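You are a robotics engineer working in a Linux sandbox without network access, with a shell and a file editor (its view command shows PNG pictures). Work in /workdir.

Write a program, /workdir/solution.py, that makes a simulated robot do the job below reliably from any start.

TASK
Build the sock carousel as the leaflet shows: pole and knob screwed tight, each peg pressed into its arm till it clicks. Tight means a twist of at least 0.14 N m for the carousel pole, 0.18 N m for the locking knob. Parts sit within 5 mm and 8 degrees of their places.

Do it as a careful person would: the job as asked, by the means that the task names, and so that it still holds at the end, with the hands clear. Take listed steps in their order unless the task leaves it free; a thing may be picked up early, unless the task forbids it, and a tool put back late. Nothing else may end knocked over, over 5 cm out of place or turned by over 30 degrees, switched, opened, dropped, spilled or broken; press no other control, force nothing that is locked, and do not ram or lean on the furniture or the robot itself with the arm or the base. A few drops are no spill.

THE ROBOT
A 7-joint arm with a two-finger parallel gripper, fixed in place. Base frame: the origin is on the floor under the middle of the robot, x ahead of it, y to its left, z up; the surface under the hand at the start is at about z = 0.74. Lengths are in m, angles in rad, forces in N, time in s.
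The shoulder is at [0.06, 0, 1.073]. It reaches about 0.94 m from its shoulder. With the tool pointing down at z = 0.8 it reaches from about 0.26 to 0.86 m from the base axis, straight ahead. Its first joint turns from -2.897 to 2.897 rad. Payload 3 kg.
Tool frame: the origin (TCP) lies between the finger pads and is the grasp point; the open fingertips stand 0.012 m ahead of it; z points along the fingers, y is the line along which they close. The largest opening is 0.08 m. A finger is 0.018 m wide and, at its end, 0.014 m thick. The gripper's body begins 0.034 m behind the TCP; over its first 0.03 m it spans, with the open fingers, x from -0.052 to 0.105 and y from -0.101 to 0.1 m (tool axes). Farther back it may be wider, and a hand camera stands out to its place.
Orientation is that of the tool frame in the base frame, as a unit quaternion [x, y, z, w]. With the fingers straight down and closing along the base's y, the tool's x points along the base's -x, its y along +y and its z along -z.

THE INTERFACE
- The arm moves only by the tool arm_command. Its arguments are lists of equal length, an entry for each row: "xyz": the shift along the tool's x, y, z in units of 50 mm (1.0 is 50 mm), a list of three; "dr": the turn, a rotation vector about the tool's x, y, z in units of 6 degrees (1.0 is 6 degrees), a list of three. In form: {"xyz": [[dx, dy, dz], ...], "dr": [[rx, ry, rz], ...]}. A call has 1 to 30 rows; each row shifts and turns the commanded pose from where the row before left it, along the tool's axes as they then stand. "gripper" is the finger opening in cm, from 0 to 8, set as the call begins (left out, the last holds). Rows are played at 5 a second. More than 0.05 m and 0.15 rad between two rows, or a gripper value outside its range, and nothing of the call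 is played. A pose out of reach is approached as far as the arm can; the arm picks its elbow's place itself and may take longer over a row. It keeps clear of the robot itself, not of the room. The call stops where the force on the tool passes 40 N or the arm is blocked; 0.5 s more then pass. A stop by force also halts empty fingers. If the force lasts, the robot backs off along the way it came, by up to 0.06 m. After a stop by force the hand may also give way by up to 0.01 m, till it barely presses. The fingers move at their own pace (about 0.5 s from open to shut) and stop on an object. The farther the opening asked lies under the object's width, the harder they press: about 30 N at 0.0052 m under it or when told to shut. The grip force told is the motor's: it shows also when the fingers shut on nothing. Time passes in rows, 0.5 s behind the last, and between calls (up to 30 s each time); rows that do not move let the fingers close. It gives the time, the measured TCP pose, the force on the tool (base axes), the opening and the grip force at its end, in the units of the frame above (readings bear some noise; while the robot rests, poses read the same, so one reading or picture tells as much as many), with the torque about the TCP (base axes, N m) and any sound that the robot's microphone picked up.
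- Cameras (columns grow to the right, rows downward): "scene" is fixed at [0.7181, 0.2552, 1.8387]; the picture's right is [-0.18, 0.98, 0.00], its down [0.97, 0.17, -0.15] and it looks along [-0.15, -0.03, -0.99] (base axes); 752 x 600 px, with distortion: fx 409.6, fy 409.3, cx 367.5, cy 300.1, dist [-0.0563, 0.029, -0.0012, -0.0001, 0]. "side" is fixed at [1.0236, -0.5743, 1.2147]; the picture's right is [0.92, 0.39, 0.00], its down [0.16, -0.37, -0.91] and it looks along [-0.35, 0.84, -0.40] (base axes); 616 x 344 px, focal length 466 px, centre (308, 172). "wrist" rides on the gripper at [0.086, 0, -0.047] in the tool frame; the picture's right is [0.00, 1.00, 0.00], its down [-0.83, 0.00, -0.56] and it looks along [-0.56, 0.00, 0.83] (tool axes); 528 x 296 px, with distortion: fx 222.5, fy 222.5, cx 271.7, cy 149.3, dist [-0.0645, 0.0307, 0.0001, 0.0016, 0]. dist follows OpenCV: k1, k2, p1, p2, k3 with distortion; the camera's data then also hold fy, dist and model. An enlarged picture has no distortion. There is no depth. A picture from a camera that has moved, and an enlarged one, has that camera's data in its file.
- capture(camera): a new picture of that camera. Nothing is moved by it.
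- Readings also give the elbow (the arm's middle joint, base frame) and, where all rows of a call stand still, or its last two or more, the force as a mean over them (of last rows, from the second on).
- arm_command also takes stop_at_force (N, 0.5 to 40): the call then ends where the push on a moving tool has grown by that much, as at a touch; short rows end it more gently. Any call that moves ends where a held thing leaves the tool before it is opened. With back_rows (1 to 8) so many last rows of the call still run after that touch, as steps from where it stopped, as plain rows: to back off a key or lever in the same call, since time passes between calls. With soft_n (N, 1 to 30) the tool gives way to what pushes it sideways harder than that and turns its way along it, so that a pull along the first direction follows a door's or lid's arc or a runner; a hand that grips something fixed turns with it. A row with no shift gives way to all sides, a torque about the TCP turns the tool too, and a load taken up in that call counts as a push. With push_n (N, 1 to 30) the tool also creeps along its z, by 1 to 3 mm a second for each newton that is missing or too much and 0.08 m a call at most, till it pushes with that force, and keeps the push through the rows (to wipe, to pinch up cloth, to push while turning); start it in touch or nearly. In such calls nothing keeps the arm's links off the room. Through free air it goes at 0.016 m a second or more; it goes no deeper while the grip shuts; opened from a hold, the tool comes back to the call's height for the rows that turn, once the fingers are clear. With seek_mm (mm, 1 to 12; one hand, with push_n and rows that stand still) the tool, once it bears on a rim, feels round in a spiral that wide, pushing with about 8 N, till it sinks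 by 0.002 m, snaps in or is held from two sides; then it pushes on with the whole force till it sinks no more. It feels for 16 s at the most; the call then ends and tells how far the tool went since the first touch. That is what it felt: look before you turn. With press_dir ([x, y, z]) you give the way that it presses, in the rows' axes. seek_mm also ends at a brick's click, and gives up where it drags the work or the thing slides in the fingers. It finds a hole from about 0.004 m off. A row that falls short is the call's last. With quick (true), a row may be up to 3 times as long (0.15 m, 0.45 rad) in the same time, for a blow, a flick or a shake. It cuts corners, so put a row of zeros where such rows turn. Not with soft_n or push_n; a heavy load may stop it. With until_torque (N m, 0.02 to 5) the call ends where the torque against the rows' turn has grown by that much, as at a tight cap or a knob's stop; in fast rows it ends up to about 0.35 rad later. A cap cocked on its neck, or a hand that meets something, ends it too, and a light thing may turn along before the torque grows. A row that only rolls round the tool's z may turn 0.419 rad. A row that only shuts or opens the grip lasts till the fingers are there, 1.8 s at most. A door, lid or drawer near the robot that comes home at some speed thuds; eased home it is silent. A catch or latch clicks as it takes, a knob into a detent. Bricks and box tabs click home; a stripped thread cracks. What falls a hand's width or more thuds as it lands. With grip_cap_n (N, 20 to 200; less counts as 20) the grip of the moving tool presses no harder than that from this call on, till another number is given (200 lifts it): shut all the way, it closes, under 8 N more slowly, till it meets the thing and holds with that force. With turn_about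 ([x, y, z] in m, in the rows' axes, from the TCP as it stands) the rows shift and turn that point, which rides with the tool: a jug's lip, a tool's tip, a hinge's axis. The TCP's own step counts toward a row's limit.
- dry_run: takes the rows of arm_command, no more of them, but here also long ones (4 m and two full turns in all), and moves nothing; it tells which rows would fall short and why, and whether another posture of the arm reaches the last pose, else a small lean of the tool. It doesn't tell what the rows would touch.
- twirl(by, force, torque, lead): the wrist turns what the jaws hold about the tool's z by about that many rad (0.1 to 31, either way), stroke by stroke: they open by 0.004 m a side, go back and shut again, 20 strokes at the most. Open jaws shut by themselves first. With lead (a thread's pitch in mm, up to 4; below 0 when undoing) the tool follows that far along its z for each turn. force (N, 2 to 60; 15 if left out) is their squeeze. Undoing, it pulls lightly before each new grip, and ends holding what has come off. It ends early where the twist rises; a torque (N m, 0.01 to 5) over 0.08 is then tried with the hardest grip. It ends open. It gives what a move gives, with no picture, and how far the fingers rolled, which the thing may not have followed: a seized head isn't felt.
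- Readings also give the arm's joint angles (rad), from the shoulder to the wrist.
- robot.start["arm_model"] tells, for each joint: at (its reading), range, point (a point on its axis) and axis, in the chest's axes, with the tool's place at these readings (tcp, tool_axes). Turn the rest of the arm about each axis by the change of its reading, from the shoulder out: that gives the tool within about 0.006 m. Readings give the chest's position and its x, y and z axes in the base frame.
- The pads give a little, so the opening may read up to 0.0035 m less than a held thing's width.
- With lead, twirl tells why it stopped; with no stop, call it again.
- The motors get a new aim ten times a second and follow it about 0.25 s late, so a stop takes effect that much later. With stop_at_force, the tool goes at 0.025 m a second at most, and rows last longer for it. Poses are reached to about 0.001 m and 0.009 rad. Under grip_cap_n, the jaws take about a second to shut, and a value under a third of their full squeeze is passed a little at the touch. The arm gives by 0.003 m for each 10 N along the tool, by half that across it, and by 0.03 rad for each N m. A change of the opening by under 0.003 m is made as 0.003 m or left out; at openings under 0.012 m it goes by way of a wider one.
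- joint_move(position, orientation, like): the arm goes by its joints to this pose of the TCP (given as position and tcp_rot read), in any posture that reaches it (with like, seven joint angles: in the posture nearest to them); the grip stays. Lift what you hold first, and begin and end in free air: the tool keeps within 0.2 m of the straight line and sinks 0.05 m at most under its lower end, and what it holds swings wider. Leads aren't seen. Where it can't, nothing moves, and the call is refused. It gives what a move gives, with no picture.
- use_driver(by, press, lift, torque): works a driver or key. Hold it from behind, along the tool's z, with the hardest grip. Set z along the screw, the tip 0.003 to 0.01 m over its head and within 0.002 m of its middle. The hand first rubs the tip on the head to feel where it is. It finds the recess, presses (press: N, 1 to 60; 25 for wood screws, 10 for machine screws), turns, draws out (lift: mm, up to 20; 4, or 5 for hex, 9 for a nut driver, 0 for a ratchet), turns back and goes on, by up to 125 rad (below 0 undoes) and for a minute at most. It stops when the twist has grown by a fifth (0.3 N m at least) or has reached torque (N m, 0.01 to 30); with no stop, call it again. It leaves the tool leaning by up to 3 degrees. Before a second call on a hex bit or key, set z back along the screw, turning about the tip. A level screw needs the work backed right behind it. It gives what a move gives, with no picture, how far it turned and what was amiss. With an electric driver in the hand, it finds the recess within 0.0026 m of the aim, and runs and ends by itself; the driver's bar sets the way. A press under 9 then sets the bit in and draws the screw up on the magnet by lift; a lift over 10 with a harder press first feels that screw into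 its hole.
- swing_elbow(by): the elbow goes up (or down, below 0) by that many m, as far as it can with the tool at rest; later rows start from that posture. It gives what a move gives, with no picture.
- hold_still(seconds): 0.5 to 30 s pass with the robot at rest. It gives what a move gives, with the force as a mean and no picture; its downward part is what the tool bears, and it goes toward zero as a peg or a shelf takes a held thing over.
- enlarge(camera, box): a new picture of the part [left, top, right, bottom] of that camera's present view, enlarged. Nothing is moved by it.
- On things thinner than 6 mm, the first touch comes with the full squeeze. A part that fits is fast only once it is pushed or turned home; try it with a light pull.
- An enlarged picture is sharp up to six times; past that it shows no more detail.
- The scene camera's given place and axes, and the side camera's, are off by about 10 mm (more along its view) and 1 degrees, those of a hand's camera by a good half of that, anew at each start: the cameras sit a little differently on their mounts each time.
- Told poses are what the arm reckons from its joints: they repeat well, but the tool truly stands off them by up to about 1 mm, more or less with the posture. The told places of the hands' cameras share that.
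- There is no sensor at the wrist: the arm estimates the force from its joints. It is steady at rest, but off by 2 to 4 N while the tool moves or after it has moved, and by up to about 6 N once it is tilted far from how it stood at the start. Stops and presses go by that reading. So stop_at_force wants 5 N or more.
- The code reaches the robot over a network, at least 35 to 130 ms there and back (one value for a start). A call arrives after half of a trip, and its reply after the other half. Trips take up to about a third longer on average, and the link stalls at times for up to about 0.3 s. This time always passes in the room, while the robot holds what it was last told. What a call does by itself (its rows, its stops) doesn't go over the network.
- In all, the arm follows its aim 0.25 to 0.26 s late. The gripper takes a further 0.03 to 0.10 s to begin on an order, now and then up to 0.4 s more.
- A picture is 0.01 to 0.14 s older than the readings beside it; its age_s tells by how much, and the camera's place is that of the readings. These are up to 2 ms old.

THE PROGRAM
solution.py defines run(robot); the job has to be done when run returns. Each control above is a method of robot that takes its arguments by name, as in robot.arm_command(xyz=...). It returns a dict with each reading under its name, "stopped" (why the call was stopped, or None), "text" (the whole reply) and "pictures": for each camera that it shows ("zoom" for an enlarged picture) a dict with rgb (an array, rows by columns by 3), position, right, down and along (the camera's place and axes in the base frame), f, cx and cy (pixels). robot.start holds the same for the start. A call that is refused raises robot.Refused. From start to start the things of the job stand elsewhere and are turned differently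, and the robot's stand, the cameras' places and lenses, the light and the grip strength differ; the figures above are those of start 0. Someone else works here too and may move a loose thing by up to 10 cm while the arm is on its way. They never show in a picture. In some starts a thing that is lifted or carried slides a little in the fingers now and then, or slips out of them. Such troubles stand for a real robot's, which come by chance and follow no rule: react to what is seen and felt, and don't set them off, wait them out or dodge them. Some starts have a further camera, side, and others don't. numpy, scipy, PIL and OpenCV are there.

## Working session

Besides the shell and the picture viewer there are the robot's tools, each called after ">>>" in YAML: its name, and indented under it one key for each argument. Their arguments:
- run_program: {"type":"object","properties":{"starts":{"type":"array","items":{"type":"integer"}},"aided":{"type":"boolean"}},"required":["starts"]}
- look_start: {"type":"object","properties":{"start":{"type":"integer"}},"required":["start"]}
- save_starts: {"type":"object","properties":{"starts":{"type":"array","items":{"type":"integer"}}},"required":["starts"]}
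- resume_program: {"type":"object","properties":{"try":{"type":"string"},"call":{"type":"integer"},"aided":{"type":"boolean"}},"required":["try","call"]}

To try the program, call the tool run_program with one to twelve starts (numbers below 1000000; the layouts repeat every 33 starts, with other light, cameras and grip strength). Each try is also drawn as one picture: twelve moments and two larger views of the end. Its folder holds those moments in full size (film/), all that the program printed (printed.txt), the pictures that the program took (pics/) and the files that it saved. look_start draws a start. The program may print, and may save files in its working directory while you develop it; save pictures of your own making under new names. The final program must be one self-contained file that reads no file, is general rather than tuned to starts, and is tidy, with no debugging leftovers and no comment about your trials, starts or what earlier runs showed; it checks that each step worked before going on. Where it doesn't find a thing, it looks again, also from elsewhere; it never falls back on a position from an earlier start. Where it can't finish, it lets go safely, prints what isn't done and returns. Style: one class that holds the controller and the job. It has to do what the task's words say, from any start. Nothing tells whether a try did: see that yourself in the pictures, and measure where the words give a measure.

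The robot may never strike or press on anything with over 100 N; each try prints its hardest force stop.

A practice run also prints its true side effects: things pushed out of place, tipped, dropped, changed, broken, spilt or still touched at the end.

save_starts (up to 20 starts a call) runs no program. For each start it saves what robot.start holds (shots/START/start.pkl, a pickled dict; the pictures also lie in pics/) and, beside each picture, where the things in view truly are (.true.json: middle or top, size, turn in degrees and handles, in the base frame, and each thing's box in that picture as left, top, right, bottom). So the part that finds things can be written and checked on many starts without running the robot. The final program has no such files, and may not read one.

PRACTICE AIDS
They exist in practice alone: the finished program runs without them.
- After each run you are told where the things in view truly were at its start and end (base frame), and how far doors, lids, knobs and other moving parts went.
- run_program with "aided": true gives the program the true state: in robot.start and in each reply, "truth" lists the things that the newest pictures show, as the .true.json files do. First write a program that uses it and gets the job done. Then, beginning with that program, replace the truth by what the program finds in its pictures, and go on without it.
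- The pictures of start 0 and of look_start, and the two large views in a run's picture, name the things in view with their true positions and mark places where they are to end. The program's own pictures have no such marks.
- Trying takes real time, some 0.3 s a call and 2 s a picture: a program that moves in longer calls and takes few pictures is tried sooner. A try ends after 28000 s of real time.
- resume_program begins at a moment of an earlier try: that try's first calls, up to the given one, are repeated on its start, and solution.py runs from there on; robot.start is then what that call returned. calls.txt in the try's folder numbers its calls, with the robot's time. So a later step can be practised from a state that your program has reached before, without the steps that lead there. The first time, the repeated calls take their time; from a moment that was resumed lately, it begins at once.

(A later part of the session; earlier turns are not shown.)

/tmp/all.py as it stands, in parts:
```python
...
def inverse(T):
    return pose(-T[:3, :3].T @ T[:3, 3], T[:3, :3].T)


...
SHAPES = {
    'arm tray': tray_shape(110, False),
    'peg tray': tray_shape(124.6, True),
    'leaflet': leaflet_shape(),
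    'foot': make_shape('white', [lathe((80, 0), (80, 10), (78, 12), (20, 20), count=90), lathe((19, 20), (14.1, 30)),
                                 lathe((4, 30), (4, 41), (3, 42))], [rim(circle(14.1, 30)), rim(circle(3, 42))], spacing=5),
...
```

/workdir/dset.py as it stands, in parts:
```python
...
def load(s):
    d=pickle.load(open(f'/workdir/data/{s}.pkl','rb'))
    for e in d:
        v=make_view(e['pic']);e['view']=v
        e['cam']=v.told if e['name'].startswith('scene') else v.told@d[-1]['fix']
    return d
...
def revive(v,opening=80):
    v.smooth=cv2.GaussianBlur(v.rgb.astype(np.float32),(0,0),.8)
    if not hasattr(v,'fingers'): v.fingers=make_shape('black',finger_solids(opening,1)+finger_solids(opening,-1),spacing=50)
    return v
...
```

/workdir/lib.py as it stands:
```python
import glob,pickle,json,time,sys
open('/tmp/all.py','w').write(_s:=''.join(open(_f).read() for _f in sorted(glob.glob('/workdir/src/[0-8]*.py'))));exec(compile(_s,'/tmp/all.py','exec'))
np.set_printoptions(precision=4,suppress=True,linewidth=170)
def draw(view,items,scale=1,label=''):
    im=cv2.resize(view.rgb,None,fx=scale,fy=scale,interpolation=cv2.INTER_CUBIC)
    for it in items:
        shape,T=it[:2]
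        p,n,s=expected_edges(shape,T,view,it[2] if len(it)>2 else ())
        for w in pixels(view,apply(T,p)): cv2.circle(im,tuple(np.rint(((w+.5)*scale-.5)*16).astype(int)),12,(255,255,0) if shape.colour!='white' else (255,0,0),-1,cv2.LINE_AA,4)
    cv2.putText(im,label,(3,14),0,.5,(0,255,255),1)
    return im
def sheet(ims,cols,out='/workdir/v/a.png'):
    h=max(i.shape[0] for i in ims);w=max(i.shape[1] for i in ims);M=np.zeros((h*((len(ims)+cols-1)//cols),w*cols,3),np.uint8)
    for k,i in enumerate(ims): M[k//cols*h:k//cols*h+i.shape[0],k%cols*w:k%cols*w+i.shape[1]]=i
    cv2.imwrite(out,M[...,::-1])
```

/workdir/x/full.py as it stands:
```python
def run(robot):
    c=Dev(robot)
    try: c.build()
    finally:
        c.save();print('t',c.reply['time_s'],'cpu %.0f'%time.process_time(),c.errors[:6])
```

>>> run_program:
  starts: [3,11]

```text
start 3: the program ran to its end; ended at 378 s after 180 calls; force stops 0; side effects: none; picture: runs/022_start3/film.png
truly, at the start (base frame, m): weighted carousel foot middle [0.442, 0.372, 0.761], turned 133.0 degrees; slotted hub middle [0.669, 0.248, 0.764], turned -50.0 degrees; carousel arm middle [0.212, 0.47, 0.755], turned -33.0 degrees; carousel arm middle [0.242, 0.517, 0.755], turned -33.0 degrees; carousel arm middle [0.273, 0.563, 0.755], turned -33.0 degrees; carousel arm middle [0.304, 0.61, 0.755], turned -33.0 degrees; carousel arm middle [0.334, 0.657, 0.755], turned -33.0 degrees; carousel pole middle [0.743, 0.141, 0.759], turned 96.0 degrees; locking knob middle [0.631, 0.138, 0.76], turned -50.0 degrees; swivel peg middle [0.491, 0.164, 0.777], turned -50.0 degrees; swivel peg middle [0.524, 0.126, 0.777], turned -50.0 degrees; swivel peg middle [0.685, 0.178, 0.752], turned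 118.0 degrees; swivel peg middle [0.63, 0.063, 0.752], turned 122.0 degrees; swivel peg middle [0.665, 0.057, 0.753], turned 154.0 degrees; green peg tray middle [0.636, 0.155, 0.767], turned -50.0 degrees
truly, at the end (base frame, m): weighted carousel foot middle [0.441, 0.372, 0.761], turned 132.0 degrees; slotted hub middle [0.441, 0.372, 0.91], turned 13.0 degrees; carousel arm middle [0.212, 0.47, 0.755], turned -33.0 degrees; carousel arm middle [0.242, 0.517, 0.755], turned -33.0 degrees; carousel arm middle [0.273, 0.563, 0.755], turned -33.0 degrees; carousel arm middle [0.304, 0.61, 0.755], turned -33.0 degrees; carousel arm middle [0.334, 0.657, 0.755], turned -33.0 degrees; carousel pole middle [0.441, 0.372, 0.856], turned 76.0 degrees; locking knob middle [0.631, 0.138, 0.76], turned -50.0 degrees; swivel peg middle [0.491, 0.164, 0.777], turned -50.0 degrees; swivel peg middle [0.524, 0.126, 0.777], turned -50.0 degrees; swivel peg middle [0.685, 0.178, 0.752], turned 118.0 degrees; swivel peg middle [0.63, 0.063, 0.752], turned 120.0 degrees; swivel peg middle [0.665, 0.057, 0.753], turned 154.0 degrees; green peg tray middle [0.636, 0.155, 0.767], turned -50.0 degrees
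The carousel is not finished: no grasp reaches the arm.
t 377.5 cpu 181 ['plan@346: no grasp reaches the arm', 'plan@346: no grasp reaches the arm', 'plan@346: no grasp reaches the arm', 'plan@346: no grasp reaches the arm', 'plan@346: no grasp reaches the arm', 'plan@346: no grasp reaches the arm']

start 11: the program ran to its end; ended at 199 s after 140 calls; force stops 0; side effects: carousel pole is still touched; picture: runs/022_start11/film.png
truly, at the start (base frame, m): weighted carousel foot middle [0.469, 0.413, 0.761], turned -177.0 degrees; slotted hub middle [0.719, 0.306, 0.764], turned -113.0 degrees; carousel arm middle [0.162, 0.455, 0.755], turned -26.0 degrees; carousel arm middle [0.186, 0.505, 0.755], turned -26.0 degrees; carousel arm middle [0.211, 0.556, 0.755], turned -26.0 degrees; carousel arm middle [0.235, 0.606, 0.755], turned -26.0 degrees; carousel arm middle [0.259, 0.657, 0.755], turned -26.0 degrees; carousel pole middle [0.845, 0.197, 0.83], turned -8.0 degrees; locking knob middle [0.704, 0.1, 0.76], turned 51.0 degrees; swivel peg middle [0.581, 0.135, 0.777], turned -27.0 degrees; swivel peg middle [0.626, 0.113, 0.777], turned -27.0 degrees; swivel peg middle [0.77, 0.097, 0.753], turned 20.0 degrees; swivel peg middle [0.807, 0.227, 0.752], turned 172.0 degrees; swivel peg middle [0.775, 0.198, 0.752], turned -2.0 degrees; green arm tray middle [0.211, 0.556, 0.746], turned -26.0 degrees
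truly, at the end (base frame, m): weighted carousel foot middle [0.447, 0.385, 0.761], turned -179.0 degrees; slotted hub middle [0.719, 0.306, 0.764], turned -113.0 degrees; carousel arm middle [0.162, 0.455, 0.755], turned -26.0 degrees; carousel arm middle [0.186, 0.505, 0.755], turned -26.0 degrees; carousel arm middle [0.211, 0.556, 0.755], turned -26.0 degrees; carousel arm middle [0.235, 0.606, 0.755], turned -26.0 degrees; carousel arm middle [0.259, 0.657, 0.755], turned -26.0 degrees; carousel pole middle [0.448, 0.385, 0.959], turned -158.0 degrees; locking knob middle [0.704, 0.1, 0.76], turned 51.0 degrees; swivel peg middle [0.581, 0.135, 0.777], turned -27.0 degrees; swivel peg middle [0.626, 0.113, 0.777], turned -27.0 degrees; swivel peg middle [0.77, 0.097, 0.753], turned 20.0 degrees; swivel peg middle [0.807, 0.227, 0.752], turned 172.0 degrees; swivel peg middle [0.775, 0.198, 0.752], turned -2.0 degrees; green arm tray middle [0.211, 0.556, 0.746], turned -26.0 degrees; green peg tray middle [0.717, 0.184, 0.767], turned -27.0 degrees
The carousel is not finished: the pole does not go in.
t 199.0 cpu 21 ['insert@76: the pole does not go in', 'insert@90: the pole does not go in', 'insert@105: the pole does not go in', 'insert@121: the pole does not go in', 'insert@136: the pole does not go in', 'insert@153: the pole does not go in']
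```

```bash
cd /workdir; grep -v "^   \." runs/022_start11/debug.txt | head -60 | cut -c1-170; grep -A22 -m1 "^> insert" runs/022_start11/debug.txt | grep "^   \." | cut -c1-260
```

```text
> survey
> view_from 0.6
> travel
look 0
> observe
  found arm tray [207.7 562.4 748.7] tilt 0 merit 1.90
  found peg tray [693.  155.1 764.3] tilt 0 merit 1.67
  found leaflet [847.2 477.9 880. ] tilt 0 merit 1.78
  found foot [470.2 421.3 748.5] tilt 0 merit 1.90
< observe cpu 4.0
> calibrate foot
> travel
look 1
> travel
look 2
> travel
look 3
> travel
look 4
> travel
look 5
> travel
look 6
  cal [-0.4 -4.3 -3.8] [-0.19 -0.46 -0.63] [0.4684 0.4127 0.74  ]
  fit arm tray [0] match [0.88] n 131 [ 0.3 -8.  -0. ] [0.  0.  0.3] at [209.7 558.1 740. ] tilt 0.0
  fit peg tray [0] match [0.83] n 221 [ 6.1 -8.3  0. ] [ 0.  -0.   0.4] at [716.9 184.9 740. ] tilt 0.0
  fit leaflet [0] match [0.84] n 83 [ 2.7 -3.7 -0. ] [-0.  -0.   1.1] at [866.1 491.8 740. ] tilt 0.0
> view_from 0.38
> travel
look 7
  fit arm tray [7] match [0.78] n 225 [-1.1 -6.4 -0. ] [-0.   0.  -0.1] at [208.6 551.6 740. ] tilt 0.0
  fit leaflet [0, 7] match [0.87 0.  ] n 83 [ 0.1 -0.1 -0. ] [-0.  -0.   0.1] at [866.2 491.8 740. ] tilt 0.0
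> observe
  found arm [183.3 504.9 752.6] tilt 0 merit 1.97
  found arm [207.3 555.3 752.6] tilt 0 merit 1.98
  found arm [231.3 605.7 752.5] tilt 0 merit 1.97
  found arm [255.5 656.1 752.5] tilt 0 merit 1.98
  found arm [158.9 453.9 752.5] tilt 0 merit 1.96
> view_from 0.38
> travel
look 8
  fit peg tray [8] match [0.7] n 351 [-1.1 -1.1 -0. ] [-0. -0. -0.] at [715.8 183.8 740. ] tilt 0.0
  fit leaflet [0, 8] match [0.92 0.95] n 138 [-3.6 -1.9 -0. ] [-0.   0.  -0.2] at [862.6 489.8 740. ] tilt 0.0
> observe
  found hub [716.7 305.1 759.7] tilt 0 merit 1.82
  found knob [702.1  98.8 754.1] tilt 0 merit 1.94
  found peg [765.7 197.8 753.6] tilt 82 merit 1.93
  found peg [812.9 226.2 753.1] tilt 82 merit 1.84
  found peg [765.9 103.6 753.4] tilt 82 merit 1.77
  found peg [578.6 134.5 784.8] tilt 0 merit 1.73
  found peg [623.6 111.9 784.7] tilt 0 merit 1.67
  found pole [843.  196.3 818.2] tilt 0 merit 1.87
< observe cpu 3.9
< survey cpu 12.3
> attach pole
> pick pole
> plan pole
  plan pole [843. 196. 818.] c0.5 slant 15 lean 0 w12 o26   2 in_hand [-39.8   0.6 146.7]
> travel
look 9
   .18 62.9 [468.7 413.2 947.9] F [-2.6, 0.4, 1.4] Mz 0.24 o 0.0119 q [1.1, 0.4, -0.3, 1.8, 0.0, 1.2, -0.3]
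   .19 63.9 [467.1 412.4 938.9] F [-1.5, -1.1, 3.8] Mz 0.05 o 0.0119 q [1.1, 0.4, -0.3, 1.9, 0.1, 1.1, -0.3]
   .20 64.7 [468.9 412.6 938.6] F [-2.8, -1.9, 3.4] Mz 0.06 o 0.0119 q [1.1, 0.4, -0.3, 1.9, 0.1, 1.1, -0.3]
   .21 65.4 [467.1 412.5 938.6] F [-2.7, -2.8, 3.1] Mz -0.03 o 0.0119 q [1.1, 0.4, -0.3, 1.9, 0.1, 1.1, -0.3]
   .22 66.2 [468.  413.1 938.1] F [-2.0, -2.9, 2.4] Mz 0.06 o 0.0119 q [1.1, 0.4, -0.3, 1.9, 0.1, 1.1, -0.3]
   .23 67.2 [467.2 412.6 931.9] F [-1.7, -2.5, 3.5] Mz 0.18 o 0.0119 q [1.1, 0.4, -0.3, 1.9, 0.1, 1.1, -0.3]
   .24 67.9 [468.1 413.2 932.9] F [-2.1, -2.6, 3.0] Mz 0.16 o 0.0119 q [1.1, 0.4, -0.3, 1.9, 0.1, 1.1, -0.3]
   .25 69.3 [468.5 412.9 926. ] F [-1.6, -1.5, 3.3] Mz 0.17 o 0.0119 q [1.1, 0.4, -0.3, 1.9, 0.1, 1.1, -0.3] stopped in row 3: the force on the tool changed by as much as was asked; the commanded pose now lies on the ro
   .26 74.9 [468.6 412.5 926.1] F [-1.3, 1.5, 1.0] Mz 0.02 o 0.0119 q [1.1, 0.4, -0.3, 1.9, 0.1, 1.1, -0.3] the tool went since the first touch: [0.0001, -0.0006, 0.0001] stopped in row 2: it sank and bears again, or is held from two sides; the commanded pose 
   .27 76.0 [468.6 412.9 926. ] F [-1.5, -1.1, 2.8] Mz -0.01 o 0.0119 q [1.1, 0.4, -0.3, 1.9, 0.1, 1.1, -0.3] stopped in row 2: the force on the tool changed by as much as was asked; the commanded pose now lies on the ro
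   .28 76.9 [468.9 412.2 944.8] F [-4.4, -2.9, 1.2] Mz 0.06 o 0.0119 q [1.1, 0.4, -0.3, 1.9, 0.0, 1.2, -0.3]
```

```bash
cd /workdir; grep -v "^   \." runs/022_start11/debug.txt | sed -n 61,100p | cut -c1-170; cat > lv.py <<'E'
from dset import *
# usage: lv.py RUN n n n ...  -> views with their fits
L=pickle.load(open(f'runs/{sys.argv[1]}/log.pkl','rb'));ims=[]
for n in map(int,sys.argv[2:]):
    v=revive(L[n]['view']);last={}
    for k,T,m in v.fits: last[(k,tuple(np.round(T[:3,3]/.03)))]=(k,T,m)
    ims.append(draw(v,[(SHAPES[k],T) for k,T,m in last.values()],1,f'{n}'))
sheet(ims,3 if len(ims)!=4 else 2)
E
python lv.py 022_start11 1 2 4 9 10 11; grep "^   \.26" runs/022_start11/debug.txt; cat runs/022_start11/calls.txt | sed -n 24,30p | cut -c1-300
```

```text
> observe
  fit pole [9] match [0.88] n 65 [ 0.7  0.6 -0.1] [-0.1  0.3 -0. ] at [843.  196.4 743.8] tilt 0.6
  fit pole [8, 9] match [0.92 0.89] n 105 [-0.2 -0.1 -0.2] [-0.1  0.1  0. ] at [842.6 196.2 743.6] tilt 0.7
> plan pole
  plan pole [843. 197. 818.] c0.1 slant 15 lean 0 w12 o26   2 in_hand [-40.9   0.6 146.4]
> insert
> travel
look 10
  fit pole [10] match [0.92] n 84 [-0.2 -1.9  0.3] [ 0.   0.2 -0.9] at [467.6 410.3 798.4] tilt 1.3
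  fit foot [10] match [0.98] n 148 [ 0.   0.  -0.9] [0. 0. 0.] at [468.4 412.8 739.1] tilt 0.0
look 11
  fit pole [11] match [0.94] n 84 [ 0.3 -1.   0. ] [-0.   0.2  0.1] at [468.4 413.3 789.7] tilt 0.1
  fit foot [11] match [0.97] n 149 [0.1 0.3 0.1] [ 0.  0. -0.] at [468.5 413.  739.1] tilt 0.0
! insert RuntimeError('the pole does not go in')
< attach cpu 3.2
> attach pole
> insert
> travel
look 12
  fit pole [12] match [0.94] n 86 [0.4 0.  0.2] [ 0.1  0.1 -0.6] at [467.8 410.8 797. ] tilt 0.7
  fit foot [12] match [0.97] n 147 [ 0.1 -2.6 -0.3] [ 0.  0. -0.] at [468.6 410.4 738.8] tilt 0.0
look 13
  fit pole [13] match [0.95] n 84 [ 0.1 -0.6 -0.2] [-0.2 -0.  -0. ] at [468.  410.3 788.6] tilt 0.2
  fit foot [13] match [0.96] n 150 [0.1 0.3 0.2] [ 0.  0. -0.] at [468.7 410.8 739. ] tilt 0.0
! insert RuntimeError('the pole does not go in')
> attach pole
> insert
> travel
look 14
  fit pole [14] match [0.99] n 86 [0.5 0.3 0. ] [-0.1  0.  -0.4] at [466.7 408.7 795.8] tilt 0.4
  fit foot [14] match [0.96] n 147 [-3.3 -4.8  0.1] [ 0.  0. -0.] at [465.4 406.  739. ] tilt 0.0
look 15
  fit pole [15] match [0.94] n 84 [-0.1 -0.5  0.1] [0.1 0.1 0.1] at [466.6 406.6 789.1] tilt 0.2
  fit foot [15] match [0.95] n 151 [0.4 0.5 0.3] [0. 0. 0.] at [465.8 406.6 739.4] tilt 0.0
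! insert RuntimeError('the pole does not go in')
> attach pole
> insert
> travel
look 16
  fit pole [16] match [0.97] n 86 [0.2 0.1 0.1] [-0.   0.  -0.8] at [463.8 404.  796.5] tilt 1.0
   .26 74.9 [468.6 412.5 926.1] F [-1.3, 1.5, 1.0] Mz 0.02 o 0.0119 q [1.1, 0.4, -0.3, 1.9, 0.1, 1.1, -0.3] the tool went since the first touch: [0.0001, -0.0006, 0.0001] stopped in row 2: it sank and bears again, or is held from two sides; the commanded pose is now the measured o
24 51.3 s arm_command
25 52.3 s arm_command
26 55.2 s arm_command
27 62.9 s arm_command
28 63.0 s enlarge
29 63.9 s arm_command
30 64.7 s arm_command
```

View /workdir/v/a.png

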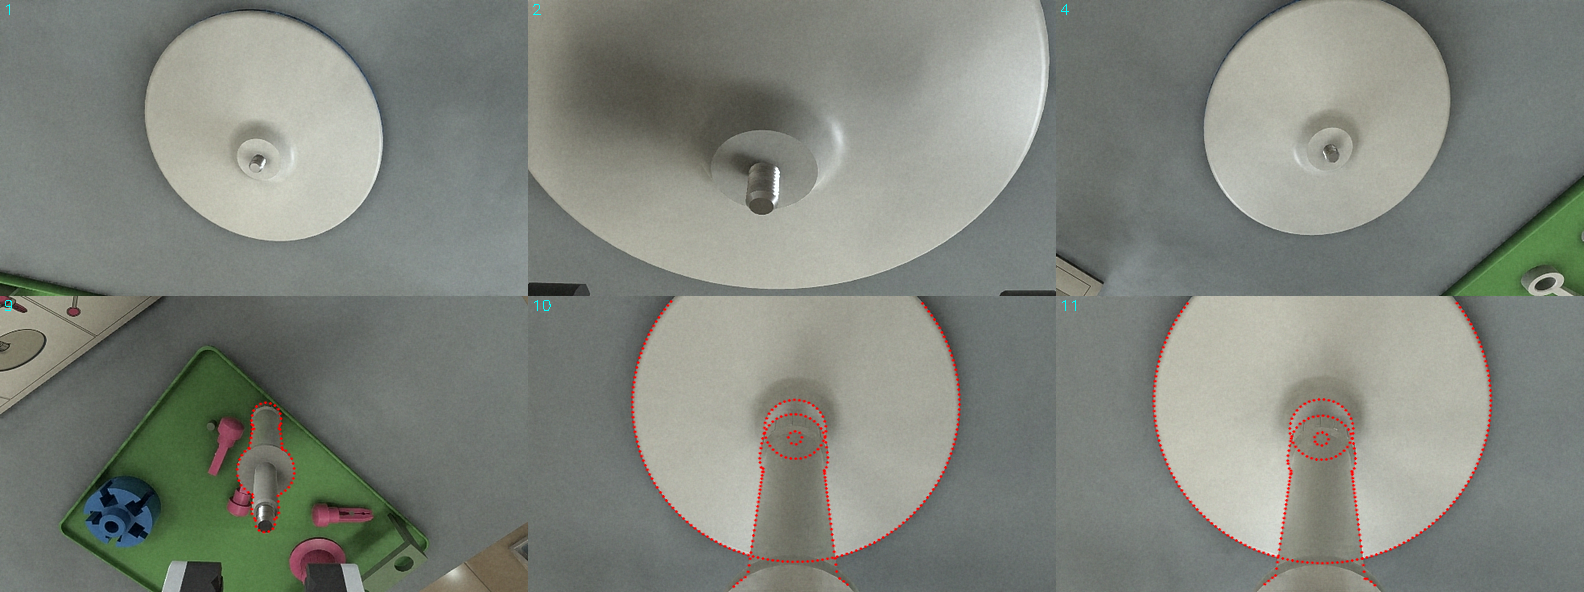

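```bash
cd /workdir; cat > t2.py <<'E'
from dset import *
L=pickle.load(open('runs/022_start11/log.pkl','rb'));ims=[]
for n in (10,13):
    e=L[n];v=revive(e['view']);cam=v.told@e['error']
    P=[T for k,T in e['things'] if k=='pole'][0]
    raw=np.clip((v.rgb.astype(float)-60)*2.2,0,255).astype(np.uint8);v.rgb=raw
    for items in ([],[(SHAPES['pole'],inverse(cam)@P)],[(SHAPES[k],T) for k,T,m in v.fits if k=='pole']):
        ims.append(draw(v,items,2.2)[150:,400:780])
sheet(ims,3)
E
python t2.py; grep -v "^   \." runs/022_start3/debug.txt | sed -n '/attach pole/,$p' | head -90 | cut -c1-150 | grep -v "> travel\|^look\|> observe"
```

```text
> attach pole
> pick pole
> plan pole
  plan pole [742. 154. 757.] c2.6 slant 25 lean 12 w12 o26   2 in_hand [-137.5   -1.5   70.7]
< plan cpu 11.9
  fit pole [12] match [0.93] n 74 [-0.6 -1.   2.9] [0.9 0.1 0.2] at [734.1 226.9 757.5] tilt 88.1
  fit pole [11, 12] match [0.9  0.95] n 133 [-0.   0.3 -0.1] [ 0.1 -0.1  0. ] at [734.1 227.2 757.5] tilt 88.2
> plan pole
  plan pole [742. 153. 760.] c1.8 slant 23 lean 0 w12 o26   2 in_hand [-138.5    0.    72.6]
< plan cpu 10.7
< pick cpu 23.1
> insert
  fit pole [13] match [0.93] n 28 [-0.1  0.1  0. ] [-0.  -0.1  0. ] at [440.7 371.9 796.8] tilt 0.3
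  fit foot [13] match [1.] n 100 [-0.4  1.8 -0.6] [0. 0. 0.] at [441.  374.1 739.4] tilt 0.0
  fit pole [14] match [1.] n 26 [-0.1  0.6  0. ] [ 0.   0.1 -0.5] at [439.8 373.  789.1] tilt 0.4
  fit foot [14] match [1.] n 109 [-0.  -0.2 -0.2] [-0.  0. -0.] at [441.  373.9 739.2] tilt 0.0
> release
> check_seated pole pole
  fit pole [15] match [0.86] n 84 [ 0.5 -1.   0.5] [ 0.2  0.1 -0. ] at [441.3 373.1 774.7] tilt 0.2
< attach cpu 24.1
> screw_pole pole
> twirl pole 0.152 0.026
  fit pole [16] match [0.88] n 89 [-0.2 -0.4 -0.2] [-0. -0. -0.] at [441.1 372.7 774.5] tilt 0.2
> tighten_pole pole
  fit pole [17] match [0.76] n 58 [ 0.1 -0.1  0.4] [-0.  0.  0.] at [441.2 372.6 769.4] tilt 0.2
  fit pole [18] match [0.9] n 50 [0.3 0.2 0.9] [-0.  0.  0.] at [441.5 372.8 770.3] tilt 0.2
> tighten_pole pole
  fit pole [19] match [0.75] n 56 [-0.3 -0.2  0.6] [ 0. -0. -0.] at [441.2 372.6 770.9] tilt 0.2
  fit pole [20] match [0.7] n 56 [0.4 0.  1. ] [-0. -0. -0.] at [441.7 372.6 771.8] tilt 0.2
> twirl pole 0.152 0.026
  fit pole [21] match [0.77] n 87 [-0.7  0.3 -1.7] [-0. -0. -0.] at [440.9 372.9 770.1] tilt 0.2
> tighten_pole pole
  fit pole [22] match [0.87] n 54 [ 0.1 -0.2 -0.5] [-0.  0.  0.] at [441.  372.7 769.2] tilt 0.2
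> attach hub
> pick hub
> plan hub
  plan hub [669. 249. 760.] c0.8 slant 0 lean 0 w24 o38   2 in_hand [-0.2  0.1 43.5]
< plan cpu 3.9
  fit hub [23] match [0.98] n 269 [ 0.1 -1.3  0.9] [-0.  -0.   0.1] at [668.5 247.7 745.2] tilt 0.3
  fit hub [11, 23] match [0.96 0.98] n 348 [ 0.  0. -0.] [ 0. -0. -0.] at [668.5 247.8 745.2] tilt 0.3
> plan hub
  plan hub [669. 248. 761.] c0.4 slant 0 lean 0 w24 o38   2 in_hand [-0.2 -0.  43.5]
< plan cpu 3.3
< pick cpu 7.8
> insert
  fit hub [24] match [0.9] n 171 [ 0.3 -0.4 -0. ] [ 0.  -0.1 -0.2] at [441.5 372.2 956.8] tilt 0.2
  fit pole [24] match [0.95] n 38 [ 0.4  0.  -0. ] [ 0.  0. -0.] at [441.4 372.7 770. ] tilt 0.2
  fit hub [25] match [0.92] n 173 [-0.2  0.2 -0.5] [-0.  -0.1  0. ] at [441.4 372.  949.6] tilt 0.2
  fit pole [25] match [0.88] n 40 [-0.2 -0.2  0. ] [ 0. -0. -0.] at [441.2 372.5 770. ] tilt 0.2
> release
> check_seated hub hub
  fit hub [26] match [0.9] n 192 [ 0.9 -0.1  0.4] [0.1 0.1 0.6] at [442.3 371.9 891.6] tilt 0.1
< attach cpu 8.8
> attach arm
> pick arm
> plan arm
> view_from 0.36
  fit knob [27] match [1.] n 7 [1.3 1.7 0.1] [-0. -0. -0.] at [632.2 139.7 744.1] tilt 0.0
  fit peg [27] match [0.86] n 14 [-0.2  1.5  0.2] [ 0.3 -0.2  0.1] at [655.4  30.1 748.8] tilt 82.7
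  fit peg [27] match [1.] n 12 [1.7 0.1 0.9] [-0.2 -0.1  0.2] at [672.4 205.8 749. ] tilt 83.0
  fit peg [27] match [0.92] n 13 [0.1 1.  0. ] [-0.   0.   1.2] at [491.  164.7 747.1] tilt 0.0
```

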